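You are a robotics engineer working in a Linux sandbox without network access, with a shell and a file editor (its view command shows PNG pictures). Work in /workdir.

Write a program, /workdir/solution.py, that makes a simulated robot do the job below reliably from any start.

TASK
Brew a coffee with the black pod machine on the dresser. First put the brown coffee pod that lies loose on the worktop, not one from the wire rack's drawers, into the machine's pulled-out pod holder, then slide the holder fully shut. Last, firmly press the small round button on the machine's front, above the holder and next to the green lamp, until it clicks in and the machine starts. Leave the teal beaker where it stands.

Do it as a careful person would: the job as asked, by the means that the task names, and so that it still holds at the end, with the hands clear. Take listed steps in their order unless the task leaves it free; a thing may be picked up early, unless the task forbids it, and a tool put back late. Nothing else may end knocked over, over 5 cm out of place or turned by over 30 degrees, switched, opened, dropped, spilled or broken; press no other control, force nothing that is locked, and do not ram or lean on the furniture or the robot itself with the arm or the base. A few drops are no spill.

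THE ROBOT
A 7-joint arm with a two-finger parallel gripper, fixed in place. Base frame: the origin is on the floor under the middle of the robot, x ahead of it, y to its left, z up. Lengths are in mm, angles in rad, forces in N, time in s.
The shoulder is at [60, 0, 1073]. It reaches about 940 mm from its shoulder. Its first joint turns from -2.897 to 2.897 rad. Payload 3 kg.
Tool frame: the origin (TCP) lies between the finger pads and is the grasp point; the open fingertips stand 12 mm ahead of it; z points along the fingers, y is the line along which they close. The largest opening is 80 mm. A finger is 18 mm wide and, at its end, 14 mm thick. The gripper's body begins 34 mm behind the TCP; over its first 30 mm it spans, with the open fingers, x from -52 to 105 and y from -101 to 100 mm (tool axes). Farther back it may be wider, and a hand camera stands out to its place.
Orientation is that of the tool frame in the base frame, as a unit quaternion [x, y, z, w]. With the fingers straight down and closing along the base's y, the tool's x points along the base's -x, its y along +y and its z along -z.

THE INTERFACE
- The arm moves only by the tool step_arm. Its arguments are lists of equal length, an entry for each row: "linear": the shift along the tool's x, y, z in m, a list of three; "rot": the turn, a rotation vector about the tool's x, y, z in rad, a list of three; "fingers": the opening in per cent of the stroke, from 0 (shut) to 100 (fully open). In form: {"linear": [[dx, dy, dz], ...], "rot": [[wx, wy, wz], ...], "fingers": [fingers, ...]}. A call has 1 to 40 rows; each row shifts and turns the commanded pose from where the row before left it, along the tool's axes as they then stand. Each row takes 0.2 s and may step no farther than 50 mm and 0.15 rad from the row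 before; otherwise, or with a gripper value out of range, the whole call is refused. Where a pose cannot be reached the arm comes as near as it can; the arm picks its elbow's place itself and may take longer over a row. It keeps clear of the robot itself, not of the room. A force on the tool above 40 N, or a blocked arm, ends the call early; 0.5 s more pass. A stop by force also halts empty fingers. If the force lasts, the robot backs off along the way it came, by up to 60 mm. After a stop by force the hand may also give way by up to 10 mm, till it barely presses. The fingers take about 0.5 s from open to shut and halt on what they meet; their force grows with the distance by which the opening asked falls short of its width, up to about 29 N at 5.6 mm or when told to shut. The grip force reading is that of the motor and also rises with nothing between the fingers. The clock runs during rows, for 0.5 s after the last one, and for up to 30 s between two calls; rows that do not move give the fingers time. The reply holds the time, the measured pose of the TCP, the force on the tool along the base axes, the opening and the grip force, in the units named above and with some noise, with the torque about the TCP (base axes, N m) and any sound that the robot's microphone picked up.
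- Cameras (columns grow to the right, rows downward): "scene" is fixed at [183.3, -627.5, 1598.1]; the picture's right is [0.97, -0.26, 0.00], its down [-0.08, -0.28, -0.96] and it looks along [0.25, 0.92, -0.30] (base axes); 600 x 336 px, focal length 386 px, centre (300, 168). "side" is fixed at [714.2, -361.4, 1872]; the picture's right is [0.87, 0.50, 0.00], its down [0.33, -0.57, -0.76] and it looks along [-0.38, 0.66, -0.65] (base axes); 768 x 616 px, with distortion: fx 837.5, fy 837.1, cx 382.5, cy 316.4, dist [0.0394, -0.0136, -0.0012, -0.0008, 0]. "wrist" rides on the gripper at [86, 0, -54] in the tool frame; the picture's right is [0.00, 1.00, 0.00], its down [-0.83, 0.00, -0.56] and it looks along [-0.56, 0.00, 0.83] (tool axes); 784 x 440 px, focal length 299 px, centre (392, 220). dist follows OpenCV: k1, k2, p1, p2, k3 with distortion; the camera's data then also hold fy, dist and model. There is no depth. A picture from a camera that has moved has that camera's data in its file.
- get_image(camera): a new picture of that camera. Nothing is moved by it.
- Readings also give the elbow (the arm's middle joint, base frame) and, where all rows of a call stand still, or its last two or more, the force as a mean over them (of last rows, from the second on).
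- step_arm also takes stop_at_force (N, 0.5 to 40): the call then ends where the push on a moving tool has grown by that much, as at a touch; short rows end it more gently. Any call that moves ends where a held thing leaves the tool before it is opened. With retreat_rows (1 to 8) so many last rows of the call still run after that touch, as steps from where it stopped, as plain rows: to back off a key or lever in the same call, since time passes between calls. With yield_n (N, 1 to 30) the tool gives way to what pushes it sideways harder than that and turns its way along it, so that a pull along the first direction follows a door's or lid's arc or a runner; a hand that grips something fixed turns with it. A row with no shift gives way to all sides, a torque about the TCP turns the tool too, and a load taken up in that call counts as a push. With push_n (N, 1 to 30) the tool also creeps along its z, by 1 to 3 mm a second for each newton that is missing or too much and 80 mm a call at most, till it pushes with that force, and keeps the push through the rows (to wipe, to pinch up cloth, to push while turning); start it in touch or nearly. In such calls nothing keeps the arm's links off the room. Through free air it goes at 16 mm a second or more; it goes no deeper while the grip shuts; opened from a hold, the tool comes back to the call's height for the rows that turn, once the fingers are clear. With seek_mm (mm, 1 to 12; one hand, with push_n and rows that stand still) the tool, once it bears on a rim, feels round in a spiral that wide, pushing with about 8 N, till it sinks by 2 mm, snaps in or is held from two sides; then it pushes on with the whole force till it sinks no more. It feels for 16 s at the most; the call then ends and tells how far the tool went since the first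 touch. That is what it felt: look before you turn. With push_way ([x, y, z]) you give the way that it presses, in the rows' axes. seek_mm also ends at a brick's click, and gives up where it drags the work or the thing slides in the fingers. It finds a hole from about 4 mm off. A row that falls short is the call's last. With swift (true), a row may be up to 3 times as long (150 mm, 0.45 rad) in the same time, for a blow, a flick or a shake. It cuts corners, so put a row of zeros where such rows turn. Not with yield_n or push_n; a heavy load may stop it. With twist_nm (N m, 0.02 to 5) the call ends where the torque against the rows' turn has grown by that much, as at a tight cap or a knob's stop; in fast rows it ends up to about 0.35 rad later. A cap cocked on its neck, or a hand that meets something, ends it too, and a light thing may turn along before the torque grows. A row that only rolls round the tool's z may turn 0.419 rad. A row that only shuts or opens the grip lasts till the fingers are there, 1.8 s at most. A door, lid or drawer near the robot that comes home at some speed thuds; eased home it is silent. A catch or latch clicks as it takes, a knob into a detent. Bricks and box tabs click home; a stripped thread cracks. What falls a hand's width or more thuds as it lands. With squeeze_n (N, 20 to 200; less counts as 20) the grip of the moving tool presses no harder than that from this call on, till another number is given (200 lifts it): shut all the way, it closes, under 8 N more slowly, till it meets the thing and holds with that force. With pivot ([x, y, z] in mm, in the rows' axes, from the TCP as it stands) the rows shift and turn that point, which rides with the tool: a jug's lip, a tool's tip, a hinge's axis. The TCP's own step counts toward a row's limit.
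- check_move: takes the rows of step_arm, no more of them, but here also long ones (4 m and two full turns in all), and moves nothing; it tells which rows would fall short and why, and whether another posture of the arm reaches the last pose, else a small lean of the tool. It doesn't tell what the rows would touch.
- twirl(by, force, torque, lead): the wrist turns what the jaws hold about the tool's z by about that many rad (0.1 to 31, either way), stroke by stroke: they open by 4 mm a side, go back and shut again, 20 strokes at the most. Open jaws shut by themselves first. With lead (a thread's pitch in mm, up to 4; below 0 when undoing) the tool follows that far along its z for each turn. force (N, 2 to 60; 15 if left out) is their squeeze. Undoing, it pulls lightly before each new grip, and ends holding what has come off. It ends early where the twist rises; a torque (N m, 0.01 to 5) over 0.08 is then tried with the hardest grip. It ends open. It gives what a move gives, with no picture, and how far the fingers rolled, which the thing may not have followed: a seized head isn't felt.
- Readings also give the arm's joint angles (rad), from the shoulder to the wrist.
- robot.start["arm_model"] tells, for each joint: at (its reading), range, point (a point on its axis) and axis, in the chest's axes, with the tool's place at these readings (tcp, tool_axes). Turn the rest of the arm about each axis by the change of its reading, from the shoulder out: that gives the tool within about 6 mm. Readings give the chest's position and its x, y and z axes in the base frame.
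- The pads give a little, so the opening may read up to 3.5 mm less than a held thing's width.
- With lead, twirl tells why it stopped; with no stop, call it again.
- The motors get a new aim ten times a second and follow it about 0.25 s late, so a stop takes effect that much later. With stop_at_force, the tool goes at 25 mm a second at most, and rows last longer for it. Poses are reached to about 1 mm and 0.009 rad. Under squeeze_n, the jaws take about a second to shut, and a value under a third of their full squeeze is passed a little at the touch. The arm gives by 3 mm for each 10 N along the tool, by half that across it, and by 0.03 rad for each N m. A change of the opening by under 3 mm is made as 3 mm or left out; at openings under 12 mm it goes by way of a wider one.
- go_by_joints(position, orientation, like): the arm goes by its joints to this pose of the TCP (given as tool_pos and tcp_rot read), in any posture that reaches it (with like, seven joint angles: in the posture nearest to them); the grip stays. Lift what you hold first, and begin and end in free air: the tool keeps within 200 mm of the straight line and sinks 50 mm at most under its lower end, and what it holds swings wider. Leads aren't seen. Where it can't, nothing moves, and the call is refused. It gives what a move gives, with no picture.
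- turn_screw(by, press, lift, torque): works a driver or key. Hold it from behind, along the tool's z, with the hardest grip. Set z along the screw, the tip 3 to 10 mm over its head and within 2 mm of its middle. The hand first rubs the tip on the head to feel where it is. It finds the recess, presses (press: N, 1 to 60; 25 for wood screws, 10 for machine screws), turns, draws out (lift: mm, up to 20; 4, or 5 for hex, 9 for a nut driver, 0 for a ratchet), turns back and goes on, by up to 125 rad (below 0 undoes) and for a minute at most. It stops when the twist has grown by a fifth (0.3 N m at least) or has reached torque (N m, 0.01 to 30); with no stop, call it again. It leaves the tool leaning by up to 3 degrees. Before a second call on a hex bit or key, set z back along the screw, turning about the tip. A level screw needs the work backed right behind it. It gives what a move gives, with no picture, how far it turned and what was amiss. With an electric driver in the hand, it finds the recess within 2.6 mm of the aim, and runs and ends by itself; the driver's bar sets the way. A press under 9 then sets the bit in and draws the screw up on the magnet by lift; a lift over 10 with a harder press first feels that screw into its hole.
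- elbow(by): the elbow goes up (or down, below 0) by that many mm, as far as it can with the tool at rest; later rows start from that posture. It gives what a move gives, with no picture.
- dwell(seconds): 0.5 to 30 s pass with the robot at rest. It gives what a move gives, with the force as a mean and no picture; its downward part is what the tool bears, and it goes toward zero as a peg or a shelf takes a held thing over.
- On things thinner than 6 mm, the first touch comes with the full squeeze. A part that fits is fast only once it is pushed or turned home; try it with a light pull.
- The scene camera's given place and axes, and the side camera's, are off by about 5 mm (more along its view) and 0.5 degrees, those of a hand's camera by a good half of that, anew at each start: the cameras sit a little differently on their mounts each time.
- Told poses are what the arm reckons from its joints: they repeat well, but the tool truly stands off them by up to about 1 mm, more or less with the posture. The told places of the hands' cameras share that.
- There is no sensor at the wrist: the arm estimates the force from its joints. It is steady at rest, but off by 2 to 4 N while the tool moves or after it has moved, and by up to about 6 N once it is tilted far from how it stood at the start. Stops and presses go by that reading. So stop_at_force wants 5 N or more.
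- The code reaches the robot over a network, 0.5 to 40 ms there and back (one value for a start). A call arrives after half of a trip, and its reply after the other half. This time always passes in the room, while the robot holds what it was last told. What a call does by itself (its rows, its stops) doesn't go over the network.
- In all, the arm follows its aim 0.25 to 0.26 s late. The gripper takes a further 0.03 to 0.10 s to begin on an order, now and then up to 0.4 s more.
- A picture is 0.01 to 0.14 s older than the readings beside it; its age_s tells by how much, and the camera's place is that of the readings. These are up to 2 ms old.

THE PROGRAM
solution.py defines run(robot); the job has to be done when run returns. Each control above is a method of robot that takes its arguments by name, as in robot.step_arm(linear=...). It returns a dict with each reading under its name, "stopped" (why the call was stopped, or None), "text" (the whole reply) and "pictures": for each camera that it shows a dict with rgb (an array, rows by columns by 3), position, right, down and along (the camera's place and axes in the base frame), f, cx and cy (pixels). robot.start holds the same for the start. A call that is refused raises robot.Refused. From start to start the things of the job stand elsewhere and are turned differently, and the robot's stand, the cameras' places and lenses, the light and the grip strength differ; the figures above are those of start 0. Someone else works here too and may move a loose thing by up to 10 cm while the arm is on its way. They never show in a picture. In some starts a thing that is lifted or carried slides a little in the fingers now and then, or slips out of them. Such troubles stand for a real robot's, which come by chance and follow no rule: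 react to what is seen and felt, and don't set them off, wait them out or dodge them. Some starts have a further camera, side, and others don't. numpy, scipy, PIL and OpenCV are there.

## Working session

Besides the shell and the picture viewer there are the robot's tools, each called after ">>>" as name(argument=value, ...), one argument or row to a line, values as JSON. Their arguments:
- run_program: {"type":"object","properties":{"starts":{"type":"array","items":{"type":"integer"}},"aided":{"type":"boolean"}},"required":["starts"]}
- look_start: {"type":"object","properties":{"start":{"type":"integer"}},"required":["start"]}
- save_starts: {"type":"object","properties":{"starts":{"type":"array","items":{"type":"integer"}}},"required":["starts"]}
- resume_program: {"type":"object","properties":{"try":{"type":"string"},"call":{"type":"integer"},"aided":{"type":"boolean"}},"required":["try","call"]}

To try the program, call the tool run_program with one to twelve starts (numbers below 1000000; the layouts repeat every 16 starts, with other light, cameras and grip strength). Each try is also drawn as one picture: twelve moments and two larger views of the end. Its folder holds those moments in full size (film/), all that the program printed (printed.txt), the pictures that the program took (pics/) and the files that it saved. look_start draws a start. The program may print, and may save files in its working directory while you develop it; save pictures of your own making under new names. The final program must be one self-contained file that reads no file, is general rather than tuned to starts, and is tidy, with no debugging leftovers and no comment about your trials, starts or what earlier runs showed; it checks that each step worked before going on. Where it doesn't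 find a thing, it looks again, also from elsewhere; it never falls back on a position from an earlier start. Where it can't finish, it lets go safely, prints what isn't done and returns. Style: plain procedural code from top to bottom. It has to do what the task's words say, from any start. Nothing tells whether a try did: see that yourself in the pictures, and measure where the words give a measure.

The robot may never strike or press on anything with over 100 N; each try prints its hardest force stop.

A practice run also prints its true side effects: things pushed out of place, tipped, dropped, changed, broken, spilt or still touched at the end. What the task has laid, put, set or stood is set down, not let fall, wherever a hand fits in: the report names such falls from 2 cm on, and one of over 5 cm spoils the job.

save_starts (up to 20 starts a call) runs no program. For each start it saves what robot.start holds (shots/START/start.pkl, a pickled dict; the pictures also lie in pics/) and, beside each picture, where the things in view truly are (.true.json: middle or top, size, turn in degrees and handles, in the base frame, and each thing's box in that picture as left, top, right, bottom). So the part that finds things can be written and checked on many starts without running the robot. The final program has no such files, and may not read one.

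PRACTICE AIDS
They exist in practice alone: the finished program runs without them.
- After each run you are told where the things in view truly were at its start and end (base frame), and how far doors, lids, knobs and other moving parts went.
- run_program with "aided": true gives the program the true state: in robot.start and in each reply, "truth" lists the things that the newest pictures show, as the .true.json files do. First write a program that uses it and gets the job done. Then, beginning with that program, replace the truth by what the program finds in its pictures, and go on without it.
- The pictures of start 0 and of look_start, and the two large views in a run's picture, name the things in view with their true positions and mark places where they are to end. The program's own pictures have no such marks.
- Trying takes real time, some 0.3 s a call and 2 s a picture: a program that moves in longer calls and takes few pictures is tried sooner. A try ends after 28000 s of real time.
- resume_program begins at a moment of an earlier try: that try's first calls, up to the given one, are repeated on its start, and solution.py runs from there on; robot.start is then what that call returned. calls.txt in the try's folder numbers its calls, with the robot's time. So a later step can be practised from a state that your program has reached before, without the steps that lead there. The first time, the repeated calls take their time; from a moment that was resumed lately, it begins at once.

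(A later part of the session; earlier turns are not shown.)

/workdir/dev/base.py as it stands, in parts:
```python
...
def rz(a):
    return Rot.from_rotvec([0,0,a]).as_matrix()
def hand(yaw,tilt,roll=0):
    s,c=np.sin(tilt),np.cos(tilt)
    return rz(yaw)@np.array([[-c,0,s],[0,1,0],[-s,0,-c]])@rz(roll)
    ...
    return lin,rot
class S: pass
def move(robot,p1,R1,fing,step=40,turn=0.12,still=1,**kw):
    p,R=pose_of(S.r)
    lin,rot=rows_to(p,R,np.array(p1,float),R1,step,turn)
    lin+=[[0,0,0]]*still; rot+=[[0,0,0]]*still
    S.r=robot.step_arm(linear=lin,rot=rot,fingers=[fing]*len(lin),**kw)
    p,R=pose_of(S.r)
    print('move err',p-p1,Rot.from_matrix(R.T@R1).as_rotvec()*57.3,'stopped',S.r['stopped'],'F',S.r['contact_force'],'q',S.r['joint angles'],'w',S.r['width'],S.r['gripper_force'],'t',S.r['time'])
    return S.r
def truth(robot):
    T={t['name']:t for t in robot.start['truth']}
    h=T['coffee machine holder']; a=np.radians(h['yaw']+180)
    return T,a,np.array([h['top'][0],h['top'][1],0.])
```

View /workdir/c1.png

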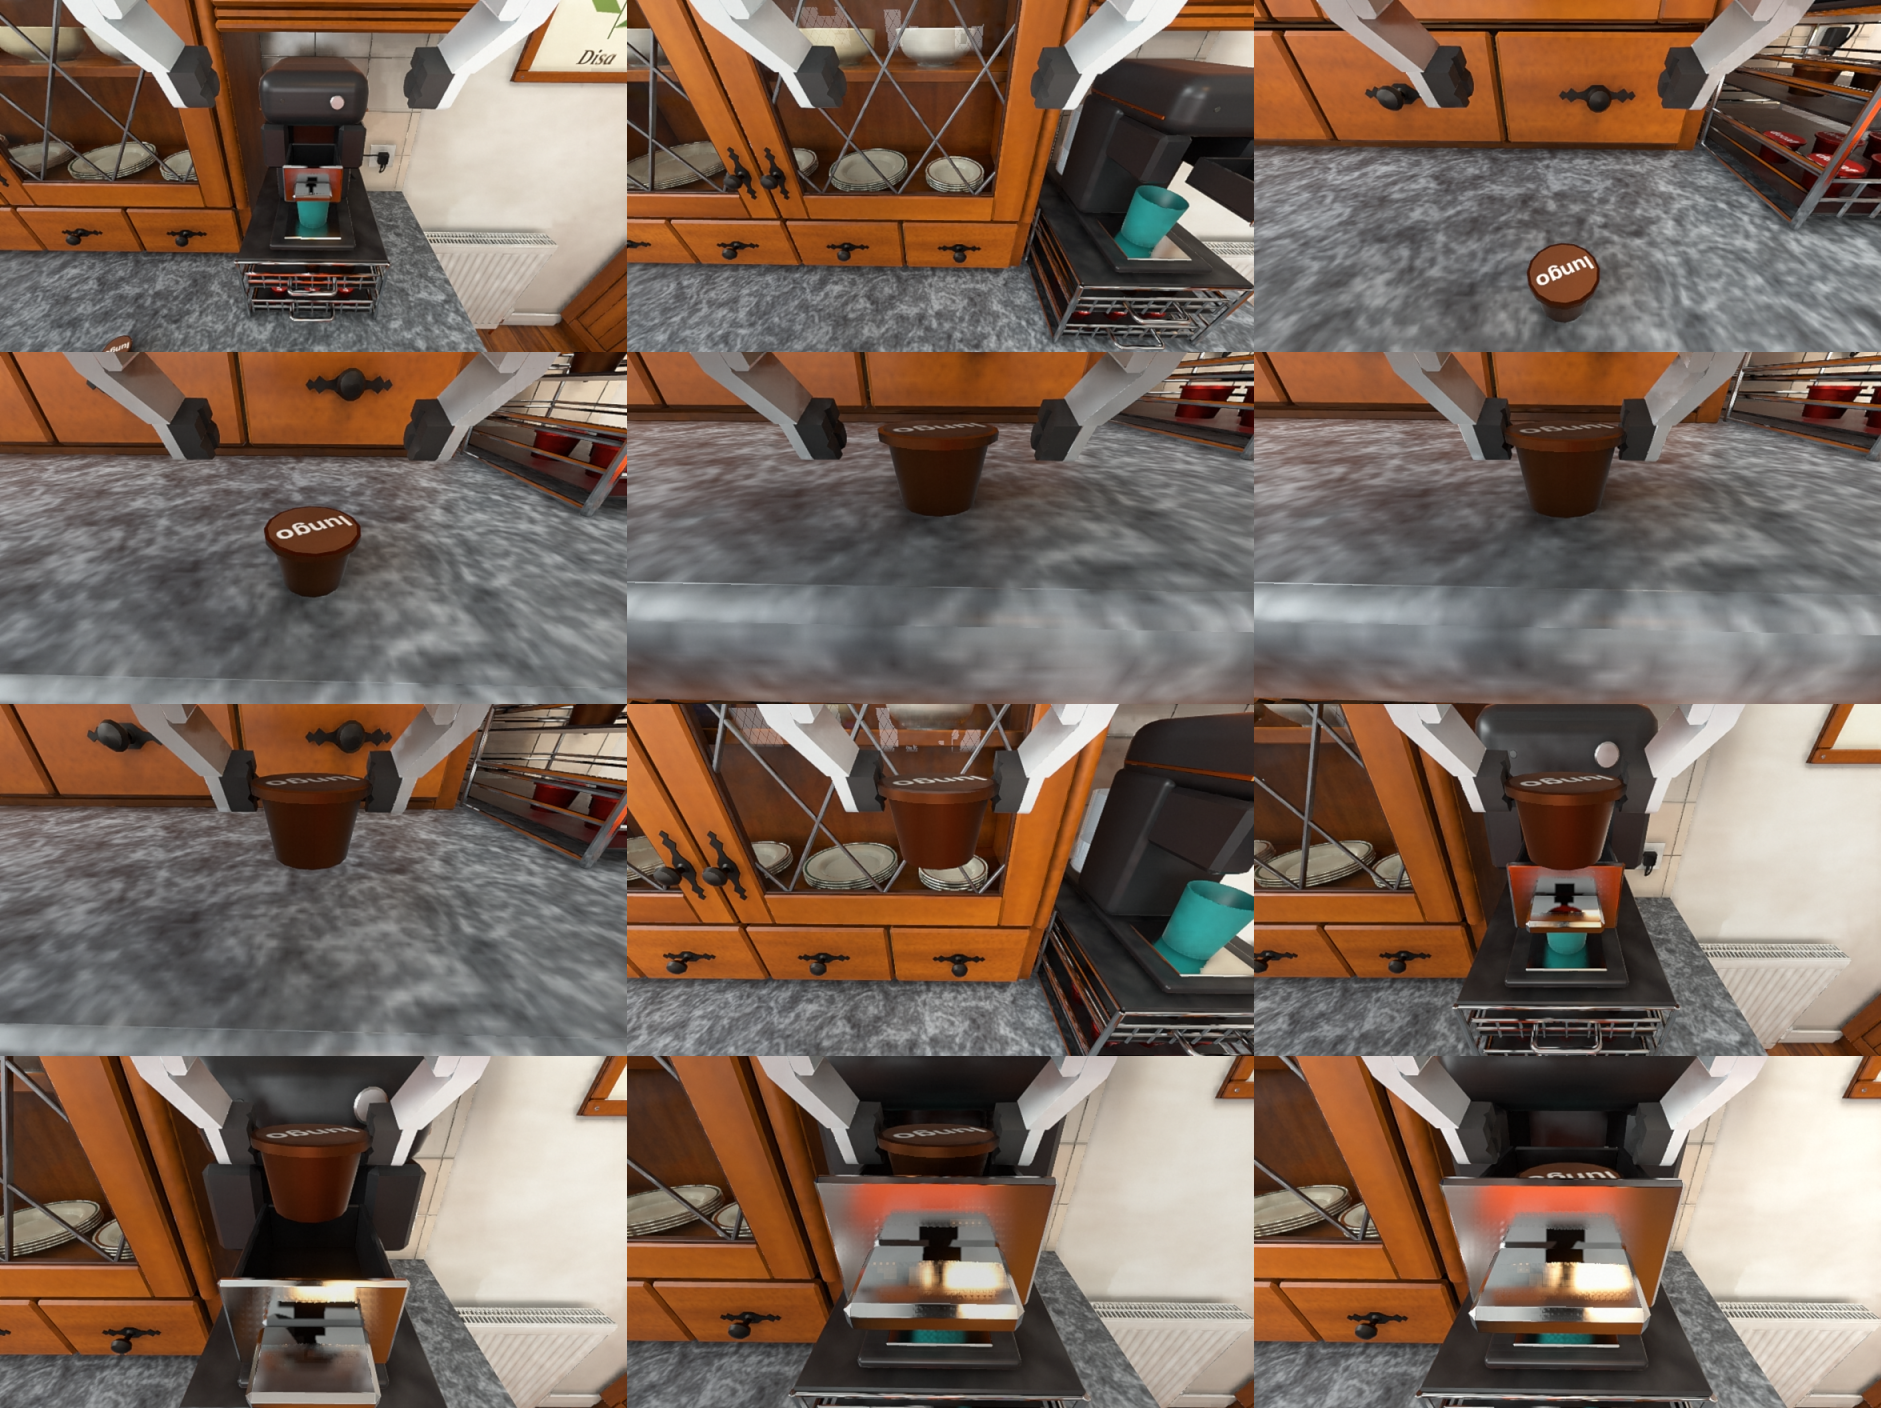

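View /workdir/c2.png

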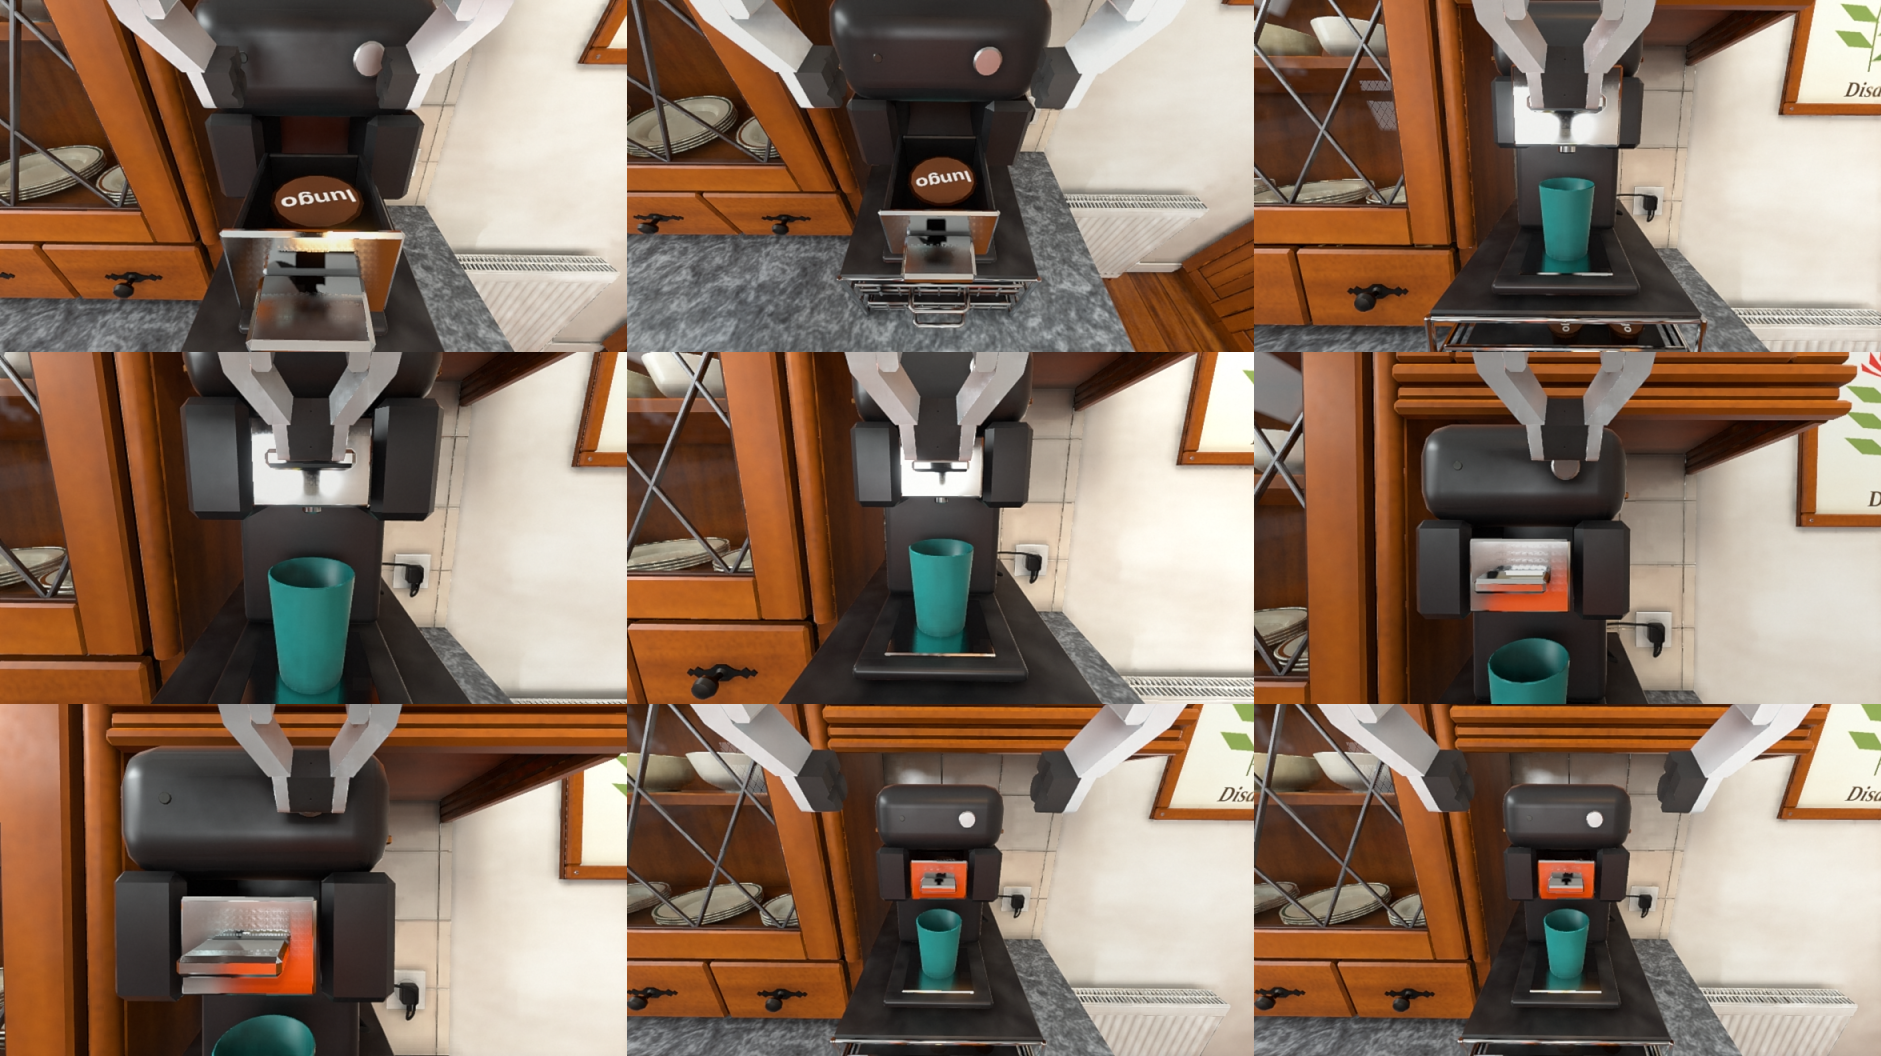

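View /workdir/c3.png

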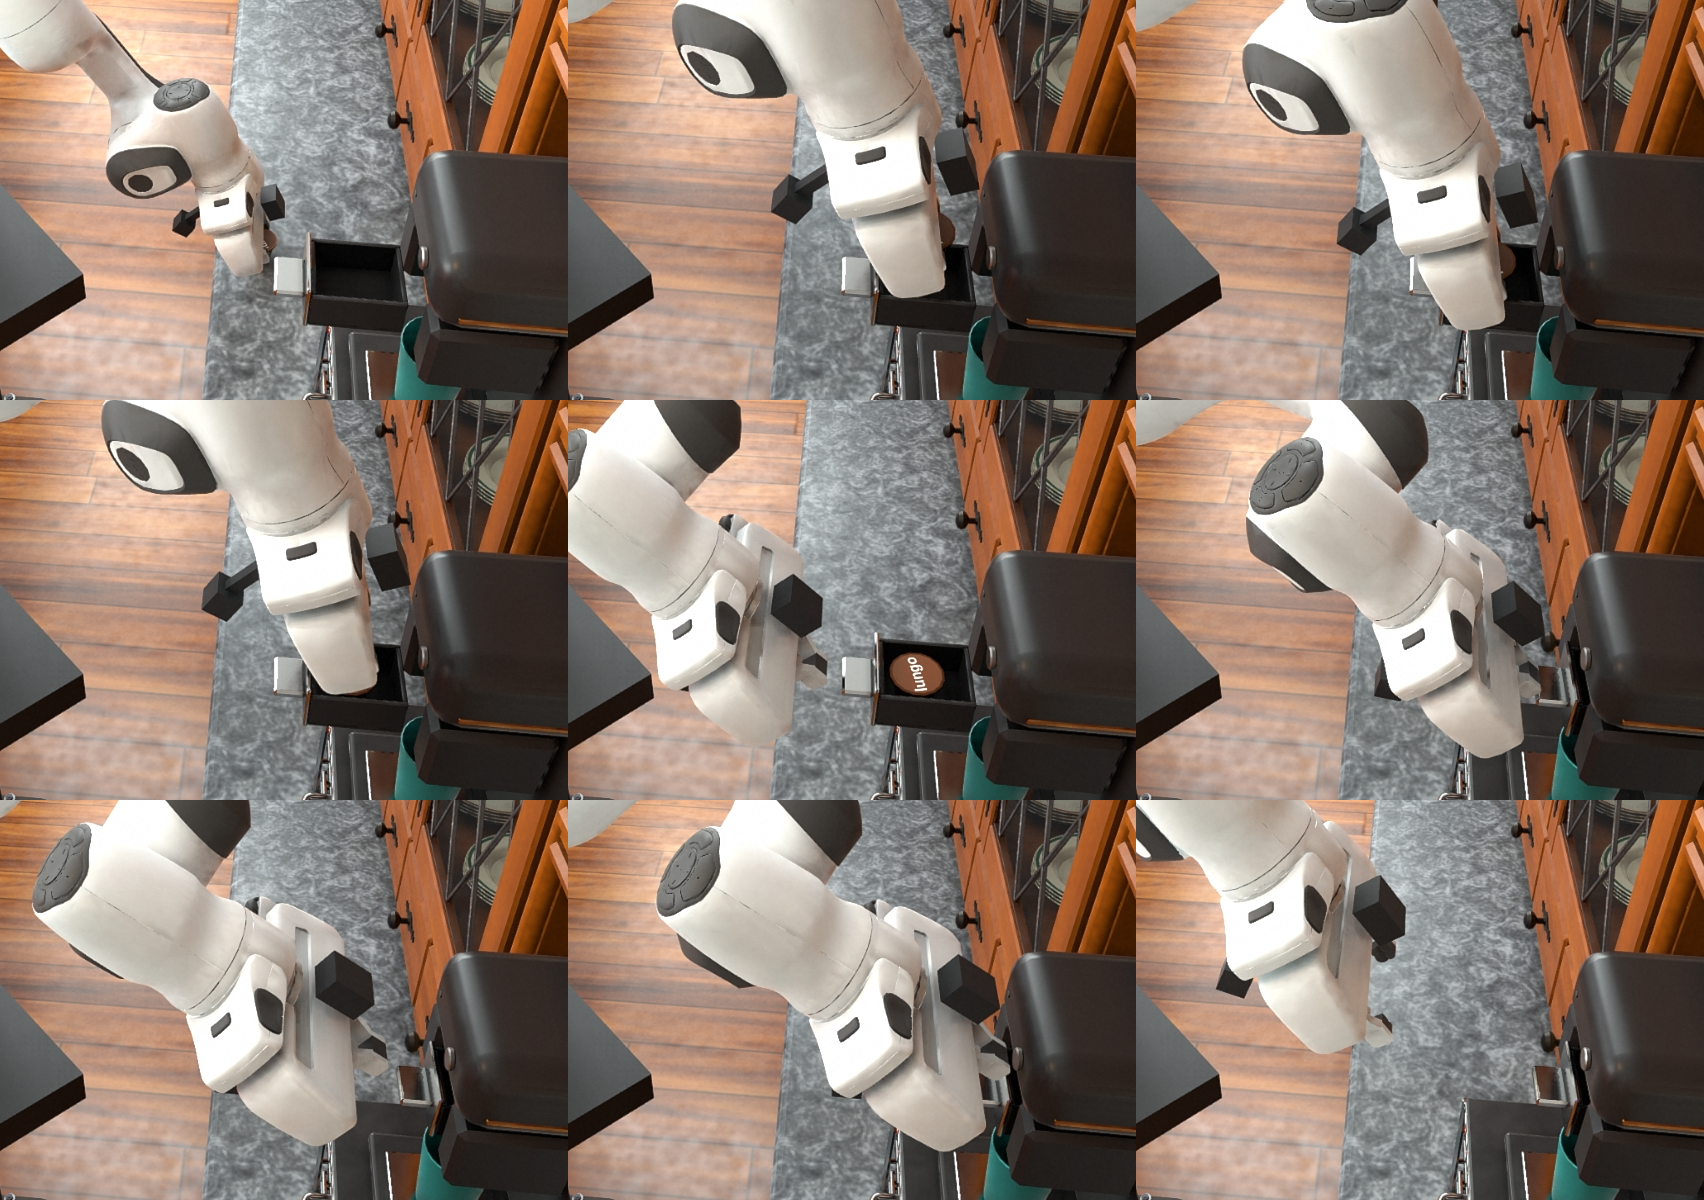

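```bash
cd /workdir; sed -i "s/    print('move err'/    if not S.quiet: print('move err'/; s/^class S: pass/class S: quiet=False/" dev/base.py; cat dev/base.py > solution.py; cat >> solution.py <<'EOF'
def run(robot):
    S.r=robot.start; S.quiet=True
    T,a,o=truth(robot); M=rz(a)
    out=[]
    def pic(tag,c='wrist'):
        g=robot.get_image(camera=c); out.append((tag,g['pictures'][c],g['truth'],dict(S.r,pictures=None)))
        return g
    def show(tag=''):
        r=S.r
        print(tag,'tcp',(np.array(r['tool_pos'])-o)@M,'F',np.array(r.get('mean force',r['contact_force']))@M,'w',r['width'],[l for l in r['text'].split('\n') if l.startswith(('heard','stopped','out of'))],[(t['name'][-6:],((np.array(t['centre'])-o)@M).round(0).tolist(),t.get('tilt'),t.get('now')) for t in r['truth'] if t['name'] in('pod holder','coffee button') or (t['name']=='coffee pod' and t['centre'][2] not in(939,1022))])
        return 'heard' in r['text']
    th=np.radians(25)
    move(robot,o+M@[-220,0,1400],hand(a,np.radians(30)),100); pic('far'); show('far')
    move(robot,o+M@[-130,60,1400],hand(a-0.25,np.radians(30)),100); pic('l'); show('l')
    move(robot,o+M@[-130,-60,1400],hand(a+0.25,np.radians(30)),100); pic('r'); show('r')
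    move(robot,o+M@[-70,0,1370],hand(a,np.radians(30)),100); g=pic('near'); show('near')
    pod=np.array(T['coffee pod']['centre'])
    yaw=np.arctan2(pod[1],pod[0]-60); yaw=a+np.clip((yaw-a+np.pi)%(2*np.pi)-np.pi,-0.9,0.9)
    H=hand(yaw,th)
    move(robot,o+M@[-150,280,1330],hand(a,np.radians(10)),100); pic('top'); show('top')
    for h in (130,60):
        move(robot,pod+[0,0,h],H,100); g=pic('hover%d'%h); show('hover')
        pods=[t for t in g['truth'] if t['name']=='coffee pod' and t['centre'][2]<930]
        if pods: pod=np.array(pods[0]['centre'])
    move(robot,pod+[0,0,60],H,100)
    move(robot,pod+[0,0,17],H,100,stop_at_force=8); pic('down'); show('down')
    S.r=robot.step_arm(linear=[[0,0,0]],rot=[[0,0,0]],fingers=[0]); show('shut')
    move(robot,pod+[0,0,60],H,0); pic('lift'); show('lift')
    H=hand(a,th)
    pm=(pod-o)@M
    move(robot,o+M@[-60,270,1345],H,0); show('up')
    move(robot,o+M@[-60,0,1345],H,0); pic('front'); show('front')
    move(robot,o+M@[-4,0,1340],H,0); pic('over'); show('over')
    move(robot,o+M@[-4,0,1312],H,0); show('low')
    move(robot,o+M@[-4,0,1298],H,0,step=1,stop_at_force=5); show('touch')
    S.r=robot.step_arm(linear=[[0,0,0]]*2,rot=[[0,0,0]]*2,fingers=[70]*2); show('open')
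    move(robot,o+M@[-4,0,1345],H,70); pic('in'); show('in')
    H=hand(a,np.radians(45))
    move(robot,o+M@[-105,0,1345],H,0); 
    move(robot,o+M@[-100,0,1275],H,0); show('pre')
    move(robot,o+M@[-50,0,1275],H,0,step=6,still=3); show('push')
    move(robot,o+M@[-10,0,1275],H,0,step=6,still=3); show('push')
    for x in np.arange(-8,8,1.5):
        move(robot,o+M@[x,0,1275],H,0,still=3)
        if show('push'): break
    move(robot,o+M@[-40,0,1290],H,0)
    move(robot,o+M@[-70,0,1370],hand(a,np.radians(30)),100); pic('shut'); show('shut')
    H=hand(a,np.radians(55))
    move(robot,o+M@[0,-30,1344],H,0); pic('prebtn'); show('prebtn')
    for x in np.arange(22,40,1.0):
        move(robot,o+M@[x,-30,1344],H,0,still=3)
        if show('btn'): break
    move(robot,o+M@[0,-30,1344],H,0); show('back')
    move(robot,o+M@[-70,0,1370],hand(a,np.radians(30)),100); pic('end'); show('end')
    S.r=robot.dwell(seconds=5); show(); pic('end2')
    pickle.dump(out,open('views.pkl','wb'))
EOF
```

```text
(no output)
```

>>> run_program(
  starts=[5,6,12],
  aided=true,
)

```text
start 5: the program ran to its end; ended at 62 s after 52 calls; force stops 0; side effects: none; picture: runs/004_start5/film.png
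truly, at the start (base frame, mm): coffee pod middle [831.0, 216.0, 925.0], turned -130.0 degrees; coffee machine holder top [528.0, -146.0, 1256.0], turned 135.0 degrees; pod holder middle [519.0, -137.0, 1268.0], slid to 85.0 (shut 0.0, open 85.0); coffee button middle [536.0, -196.0, 1344.0], slid to -0.0 (shut 0.0, open 3.0)
truly, at the end (base frame, mm): coffee pod middle [584.0, -204.0, 1271.0], turned 176.0 degrees; coffee machine holder top [588.0, -206.0, 1256.0], turned 135.0 degrees; pod holder middle [579.0, -197.0, 1268.0], slid to 0.0 (shut 0.0, open 85.0); coffee button middle [536.0, -196.0, 1344.0], slid to -0.0 (shut 0.0, open 3.0); espresso beaker middle [587.0, -205.0, 1154.0], turned 135.0 degrees; pod coffee machine middle [665.0, -283.0, 1235.0], turned -135.0 degrees; mug middle [732.0, -294.0, 1536.0], turned -129.0 degrees; mug middle [633.0, -390.0, 1536.0], turned -138.0 degrees; coffee pod middle [566.0, -184.0, 1022.0], turned 135.0 degrees; coffee pod middle [516.0, -233.0, 1022.0], turned 135.0 degrees; coffee pod middle [615.0, -233.0, 1022.0], turned 135.0 degrees; coffee pod middle [665.0, -184.0, 1022.0], turned 135.0 degrees; coffee pod middle [566.0, -283.0, 1022.0], turned 135.0 degrees; wire pod rack middle [665.0, -283.0, 1000.0], turned -135.0 degrees; mug middle [537.0, -488.0, 1536.0], turned -131.0 degrees; upper pod drawer middle [659.0, -277.0, 1011.0], slid to 0.0 (shut 0.0, open 200.0)
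truly, parts that move: pod holder slides from 0 (shut) to 85 (open) mm: 85 at the start, 0 to 85 on the way, 0 at the end; coffee button slides from 0 (shut) to 3 (open) mm: -0 at the start, -0 to 2.8 on the way, -0 at the end; upper pod drawer slides from 0 (shut) to 200 (open) mm: 0 at the start, 0 to 0 on the way, 0 at the end; battery drawer slides from 0 (shut) to 394 (open) mm: 0 at the start, 0 to 0 on the way, 0 at the end; clothes peg drawer slides from 0 (shut) to 205 (open) mm: 0 at the start, 0 to 0 on the way, 0 at the end; tea light drawer slides from 0 (shut) to 205 (open) mm: 0 at the start, 0 to 0 on the way, 0 at the end; right china cupboard door turns from 0 (shut) to 100 (open) degrees: 0 at the start, 0 to 0 on the way, 0 at the end
1268.0], None, 8.0), ('button', [41.0, -30.0, 1344.0], None, -0.0)]
push tcp [  -6.79   -0.28 1275.  ] F [ 1.86  0.73 -2.44] w 0.0 [] [('ee pod', [72.0, -1.0, 1271.0], 0, None), ('holder', [65.0, 0.0, 1268.0], None, 7.1), ('button', [41.0, -30.0, 1344.0], None, -0.0)]
push tcp [  -4.67    0.14 1274.8 ] F [ 2.    1.77 -1.61] w 0.0 ['heard: click'] [('ee pod', [81.0, -1.0, 1271.0], 0, None), ('holder', [72.0, 0.0, 1268.0], None, 0.0), ('button', [41.0, -30.0, 1344.0], None, -0.0)]
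shut tcp [ -70.14   -0.42 1370.3 ] F [ 0.85  1.56 -2.3 ] w 79.8 [] [('ee pod', [81.0, -1.0, 1271.0], 0, None), ('holder', [72.0, 0.0, 1268.0], None, 0.0), ('button', [41.0, -30.0, 1344.0], None, -0.0)]
prebtn tcp [   0.64  -29.91 1343.4 ] F [-0.64  0.49 -1.5 ] w 0.0 [] [('ee pod', [81.0, -1.0, 1271.0], 0, None), ('holder', [72.0, 0.0, 1268.0], None, 0.0), ('button', [41.0, -30.0, 1344.0], None, -0.0)]
btn tcp [  22.06  -30.41 1344.1 ] F [ 1.21  0.91 -2.07] w 0.0 [] [('ee pod', [81.0, -1.0, 1271.0], 0, None), ('holder', [72.0, 0.0, 1268.0], None, 0.0), ('button', [41.0, -30.0, 1344.0], None, -0.0)]
btn tcp [  22.56  -29.77 1344.1 ] F [ 1.1   0.54 -1.27] w 0.0 [] [('ee pod', [81.0, -1.0, 1271.0], 0, None), ('holder', [72.0, 0.0, 1268.0], None, 0.0), ('button', [41.0, -30.0, 1344.0], None, -0.0)]
btn tcp [  23.62  -29.98 1344.4 ] F [-1.06  0.68 -2.08] w 0.0 [] [('ee pod', [81.0, -1.0, 1271.0], 0, None), ('holder', [72.0, 0.0, 1268.0], None, 0.0), ('button', [42.0, -30.0, 1344.0], None, 0.5)]
btn tcp [  24.75  -29.7  1344.  ] F [-0.35  0.39 -1.85] w 0.0 [] [('ee pod', [81.0, -1.0, 1271.0], 0, None), ('holder', [72.0, 0.0, 1268.0], None, 0.0), ('button', [42.0, -30.0, 1344.0], None, 1.6)]
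btn tcp [  25.81  -30.48 1344.4 ] F [-0.7   0.16 -2.6 ] w 0.0 ['heard: click'] [('ee pod', [81.0, -1.0, 1271.0], 0, None), ('holder', [72.0, 0.0, 1268.0], None, 0.0), ('button', [44.0, -30.0, 1344.0], None, 2.8)]
back tcp [   0.99  -29.84 1343.6 ] F [ 2.26  0.71 -0.8 ] w 0.0 [] [('ee pod', [81.0, -1.0, 1271.0], 0, None), ('holder', [72.0, 0.0, 1268.0], None, 0.0), ('button', [41.0, -30.0, 1344.0], None, -0.0)]
end tcp [ -70.29    0.14 1370.3 ] F [ 1.84  0.57 -1.7 ] w 80.0 [] [('ee pod', [81.0, -1.0, 1271.0], 0, None), ('holder', [72.0, 0.0, 1268.0], None, 0.0), ('button', [41.0, -30.0, 1344.0], None, -0.0)]
 tcp [ -69.93   -0.07 1370.3 ] F [ 1.85  0.57 -1.68] w 80.0 [] [('ee pod', [81.0, -1.0, 1271.0], 0, None), ('holder', [72.0, 0.0, 1268.0], None, 0.0), ('button', [41.0, -30.0, 1344.0], None, -0.0)]

start 6: the program ran to its end; ended at 60 s after 52 calls; force stops 0; side effects: none; picture: runs/004_start6/film.png
truly, at the start (base frame, mm): coffee pod middle [640.0, 179.0, 925.0], turned 30.0 degrees; coffee machine holder top [457.0, -75.0, 1256.0], turned 135.0 degrees; pod holder middle [448.0, -66.0, 1268.0], slid to 85.0 (shut 0.0, open 85.0); coffee button middle [465.0, -125.0, 1344.0], slid to -0.0 (shut 0.0, open 3.0)
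truly, at the end (base frame, mm): coffee pod middle [520.0, -143.0, 1271.0], turned -10.0 degrees; pod holder middle [508.0, -126.0, 1268.0], slid to 0.0 (shut 0.0, open 85.0); coffee button middle [465.0, -126.0, 1344.0], slid to -0.0 (shut 0.0, open 3.0); espresso beaker middle [516.0, -134.0, 1154.0], turned 135.0 degrees; pod coffee machine middle [594.0, -212.0, 1235.0], turned -135.0 degrees; mug middle [662.0, -223.0, 1536.0], turned -129.0 degrees; mug middle [562.0, -319.0, 1536.0], turned -138.0 degrees; coffee pod middle [495.0, -113.0, 1022.0], turned 135.0 degrees; coffee pod middle [445.0, -163.0, 1022.0], turned 135.0 degrees; coffee pod middle [495.0, -212.0, 1022.0], turned 135.0 degrees; wire pod rack middle [594.0, -212.0, 1000.0], turned -135.0 degrees; mug middle [466.0, -418.0, 1536.0], turned -131.0 degrees; coffee water tank middle [677.0, -296.0, 1188.0], turned -135.0 degrees; upper pod drawer middle [589.0, -207.0, 1011.0], slid to 0.0 (shut 0.0, open 200.0)
truly, parts that move: pod holder slides from 0 (shut) to 85 (open) mm: 85 at the start, 0 to 85 on the way, 0 at the end; coffee button slides from 0 (shut) to 3 (open) mm: -0 at the start, -0 to 2 on the way, -0 at the end; upper pod drawer slides from 0 (shut) to 200 (open) mm: 0 at the start, 0 to 0 on the way, 0 at the end; tea light drawer slides from 0 (shut) to 205 (open) mm: 0 at the start, 0 to 0 on the way, 0 at the end; battery drawer slides from 0 (shut) to 394 (open) mm: 0 at the start, 0 to 0 on the way, 0 at the end; clothes peg drawer slides from 0 (shut) to 205 (open) mm: 0 at the start, 0 to 0 on the way, 0 at the end; lower pod drawer slides from 0 (shut) to 200 (open) mm: 0 at the start, 0 to 0 on the way, 0 at the end; right china cupboard door turns from 0 (shut) to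 100 (open) degrees: 0 at the start, 0 to 0 on the way, 0 at the end
68.0], None, 8.7), ('button', [41.0, -30.0, 1344.0], None, -0.0)]
push tcp [  -7.07   -0.14 1275.9 ] F [-0.29 -0.16 -1.42] w 0.0 [] [('ee pod', [82.0, -4.0, 1271.0], 0, None), ('holder', [64.0, -1.0, 1268.0], None, 7.9), ('button', [41.0, -30.0, 1344.0], None, -0.0)]
push tcp [  -4.67   -0.   1274.6 ] F [-0.59 -0.21 -1.49] w 0.0 ['heard: click'] [('ee pod', [93.0, -4.0, 1271.0], 0, None), ('holder', [72.0, 0.0, 1268.0], None, 0.0), ('button', [42.0, -30.0, 1344.0], None, -0.0)]
shut tcp [ -69.72    0.14 1369.7 ] F [ 0.92 -0.49 -1.5 ] w 80.0 [] [('ee pod', [93.0, -4.0, 1271.0], 0, None), ('holder', [72.0, 0.0, 1268.0], None, 0.0), ('button', [42.0, -30.0, 1344.0], None, -0.0)]
prebtn tcp [   0.78  -30.48 1344.7 ] F [ 0.35 -0.21 -2.  ] w 0.0 [] [('ee pod', [93.0, -4.0, 1271.0], 0, None), ('holder', [72.0, 0.0, 1268.0], None, 0.0), ('button', [42.0, -30.0, 1344.0], None, -0.0)]
btn tcp [  22.2   -29.98 1343.7 ] F [ 1.42 -0.25 -1.69] w 0.0 [] [('ee pod', [93.0, -4.0, 1271.0], 0, None), ('holder', [72.0, 0.0, 1268.0], None, 0.0), ('button', [42.0, -30.0, 1344.0], None, -0.0)]
btn tcp [  23.19  -29.84 1344.6 ] F [ 1.32 -0.42 -0.99] w 0.0 [] [('ee pod', [93.0, -4.0, 1271.0], 0, None), ('holder', [72.0, 0.0, 1268.0], None, 0.0), ('button', [42.0, -30.0, 1344.0], None, -0.0)]
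btn tcp [  23.05  -29.7  1343.5 ] F [ 1.19 -0.72 -0.81] w 0.0 [] [('ee pod', [93.0, -4.0, 1271.0], 0, None), ('holder', [72.0, 0.0, 1268.0], None, 0.0), ('button', [42.0, -30.0, 1344.0], None, -0.0)]
btn tcp [  25.17  -30.41 1343.8 ] F [-0.71 -0.62 -0.89] w 0.0 [] [('ee pod', [93.0, -4.0, 1271.0], 0, None), ('holder', [72.0, 0.0, 1268.0], None, 0.0), ('button', [42.0, -30.0, 1344.0], None, 1.3)]
btn tcp [  25.81  -29.77 1344.1 ] F [-1.04 -1.28 -1.34] w 0.0 ['heard: click'] [('ee pod', [93.0, -4.0, 1271.0], 0, None), ('holder', [72.0, 0.0, 1268.0], None, 0.0), ('button', [43.0, -30.0, 1344.0], None, 2.0)]
back tcp [   0.28  -30.26 1344.2 ] F [ 1.56 -1.13 -1.6 ] w 0.0 [] [('ee pod', [93.0, -4.0, 1271.0], 0, None), ('holder', [72.0, 0.0, 1268.0], None, 0.0), ('button', [42.0, -30.0, 1344.0], None, -0.0)]
end tcp [ -69.65    0.21 1370.1 ] F [-0.35 -0.92 -1.9 ] w 80.0 [] [('ee pod', [93.0, -4.0, 1271.0], 0, None), ('holder', [72.0, 0.0, 1268.0], None, 0.0), ('button', [42.0, -30.0, 1344.0], None, -0.0)]
 tcp [ -69.44    0.14 1370.1 ] F [-0.11 -0.95 -1.38] w 80.0 [] [('ee pod', [93.0, -4.0, 1271.0], 0, None), ('holder', [72.0, 0.0, 1268.0], None, 0.0), ('button', [42.0, -30.0, 1344.0], None, -0.0)]

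start 12: the program ran to its end; ended at 63 s after 52 calls; force stops 0; side effects: none; picture: runs/004_start12/film.png
truly, at the start (base frame, mm): coffee pod middle [109.0, 791.0, 925.0], turned -18.0 degrees; coffee machine holder top [499.0, 528.0, 1256.0], turned -135.0 degrees; pod holder middle [490.0, 519.0, 1268.0], slid to 85.0 (shut 0.0, open 85.0); coffee button middle [550.0, 536.0, 1344.0], slid to -0.0 (shut 0.0, open 3.0)
truly, at the end (base frame, mm): coffee pod middle [554.0, 591.0, 1271.0], turned -60.0 degrees; pod holder middle [550.0, 579.0, 1268.0], slid to 0.0 (shut 0.0, open 85.0); coffee button middle [550.0, 536.0, 1344.0], slid to -0.0 (shut 0.0, open 3.0); espresso beaker middle [559.0, 587.0, 1154.0], turned -135.0 degrees; pod coffee machine middle [636.0, 665.0, 1235.0], turned -45.0 degrees; mug middle [647.0, 733.0, 1536.0], turned -39.0 degrees; mug middle [743.0, 633.0, 1536.0], turned -48.0 degrees; coffee pod middle [537.0, 566.0, 1022.0], turned -135.0 degrees; coffee pod middle [587.0, 516.0, 1022.0], turned -135.0 degrees; coffee pod middle [636.0, 566.0, 1022.0], turned -135.0 degrees; wire pod rack middle [636.0, 665.0, 1000.0], turned -45.0 degrees; mug middle [842.0, 537.0, 1536.0], turned -41.0 degrees; coffee water tank middle [720.0, 748.0, 1188.0], turned -45.0 degrees; upper pod drawer middle [631.0, 659.0, 1011.0], slid to 0.0 (shut 0.0, open 200.0); coffee pod middle [537.0, 566.0, 939.0], turned -135.0 degrees
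truly, parts that move: pod holder slides from 0 (shut) to 85 (open) mm: 85 at the start, 0 to 85 on the way, 0 at the end; coffee button slides from 0 (shut) to 3 (open) mm: -0 at the start, -0 to 2.4 on the way, -0 at the end; upper pod drawer slides from 0 (shut) to 200 (open) mm: 0 at the start, 0 to 0 on the way, 0 at the end; battery drawer slides from 0 (shut) to 394 (open) mm: 0 at the start, 0 to 0 on the way, 0 at the end; clothes peg drawer slides from 0 (shut) to 205 (open) mm: 0 at the start, 0 to 0 on the way, 0 at the end; tea light drawer slides from 0 (shut) to 205 (open) mm: 0 at the start, 0 to 0 on the way, 0 at the end; right china cupboard door turns from 0 (shut) to 100 (open) degrees: 0 at the start, 0 to 0 on the way, 0 at the end
 1268.0], None, 8.8), ('button', [42.0, -30.0, 1344.0], None, -0.0)]
push tcp [  -6.51    0.14 1275.5 ] F [ 0.41 -1.36 -1.44] w 0.0 ['heard: click'] [('ee pod', [83.0, 6.0, 1271.0], 0, None), ('holder', [72.0, -0.0, 1268.0], None, 0.0), ('button', [42.0, -30.0, 1344.0], None, -0.0)]
shut tcp [ -70.14   -0.14 1369.5 ] F [ 0.14 -0.57 -1.1 ] w 79.6 [] [('ee pod', [83.0, 6.0, 1271.0], 0, None), ('holder', [72.0, -0.0, 1268.0], None, 0.0), ('button', [42.0, -30.0, 1344.0], None, -0.0)]
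prebtn tcp [   1.06  -30.62 1344.  ] F [ 0.21  0.49 -1.8 ] w 0.0 [] [('ee pod', [83.0, 6.0, 1271.0], 0, None), ('holder', [72.0, -0.0, 1268.0], None, 0.0), ('button', [42.0, -30.0, 1344.0], None, -0.0)]
btn tcp [  21.99  -29.49 1343.4 ] F [ 0.23 -1.61 -1.  ] w 0.0 [] [('ee pod', [83.0, 6.0, 1271.0], 0, None), ('holder', [72.0, -0.0, 1268.0], None, 0.0), ('button', [42.0, -30.0, 1344.0], None, -0.0)]
btn tcp [  22.7   -30.19 1344.7 ] F [ 0.78 -0.76 -1.13] w 0.0 [] [('ee pod', [83.0, 6.0, 1271.0], 0, None), ('holder', [72.0, -0.0, 1268.0], None, 0.0), ('button', [42.0, -30.0, 1344.0], None, -0.0)]
btn tcp [  23.83  -29.91 1343.6 ] F [-0.21 -0.51 -0.67] w 0.0 [] [('ee pod', [83.0, 6.0, 1271.0], 0, None), ('holder', [72.0, -0.0, 1268.0], None, 0.0), ('button', [42.0, -30.0, 1344.0], None, -0.0)]
btn tcp [  24.61  -29.42 1344.8 ] F [-0.93 -0.66 -0.42] w 0.0 [] [('ee pod', [83.0, 6.0, 1271.0], 0, None), ('holder', [72.0, -0.0, 1268.0], None, 0.0), ('button', [42.0, -30.0, 1344.0], None, 0.7)]
btn tcp [  25.46  -30.69 1343.6 ] F [-2.16 -0.95 -0.16] w 0.0 [] [('ee pod', [83.0, 6.0, 1271.0], 0, None), ('holder', [72.0, -0.0, 1268.0], None, 0.0), ('button', [43.0, -30.0, 1344.0], None, 1.6)]
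btn tcp [  26.16  -29.84 1344.1 ] F [-3.66 -0.99 -1.08] w 0.0 ['heard: click'] [('ee pod', [83.0, 6.0, 1271.0], 0, None), ('holder', [72.0, -0.0, 1268.0], None, 0.0), ('button', [43.0, -30.0, 1344.0], None, 2.4)]
back tcp [   1.91  -30.05 1343.6 ] F [ 0.07  0.07 -0.7 ] w 0.0 [] [('ee pod', [83.0, 6.0, 1271.0], 0, None), ('holder', [72.0, -0.0, 1268.0], None, 0.0), ('button', [42.0, -30.0, 1344.0], None, -0.0)]
end tcp [ -69.72    0.   1370.3 ] F [ 0.92 -0.21 -0.6 ] w 80.0 [] [('ee pod', [83.0, 6.0, 1271.0], 0, None), ('holder', [72.0, -0.0, 1268.0], None, 0.0), ('button', [42.0, -30.0, 1344.0], None, -0.0)]
 tcp [ -69.44    0.14 1370.3 ] F [ 0.95 -0.13 -0.78] w 80.0 [] [('ee pod', [83.0, 6.0, 1271.0], 0, None), ('holder', [72.0, -0.0, 1268.0], None, 0.0), ('button', [42.0, -30.0, 1344.0], None, -0.0)]
```

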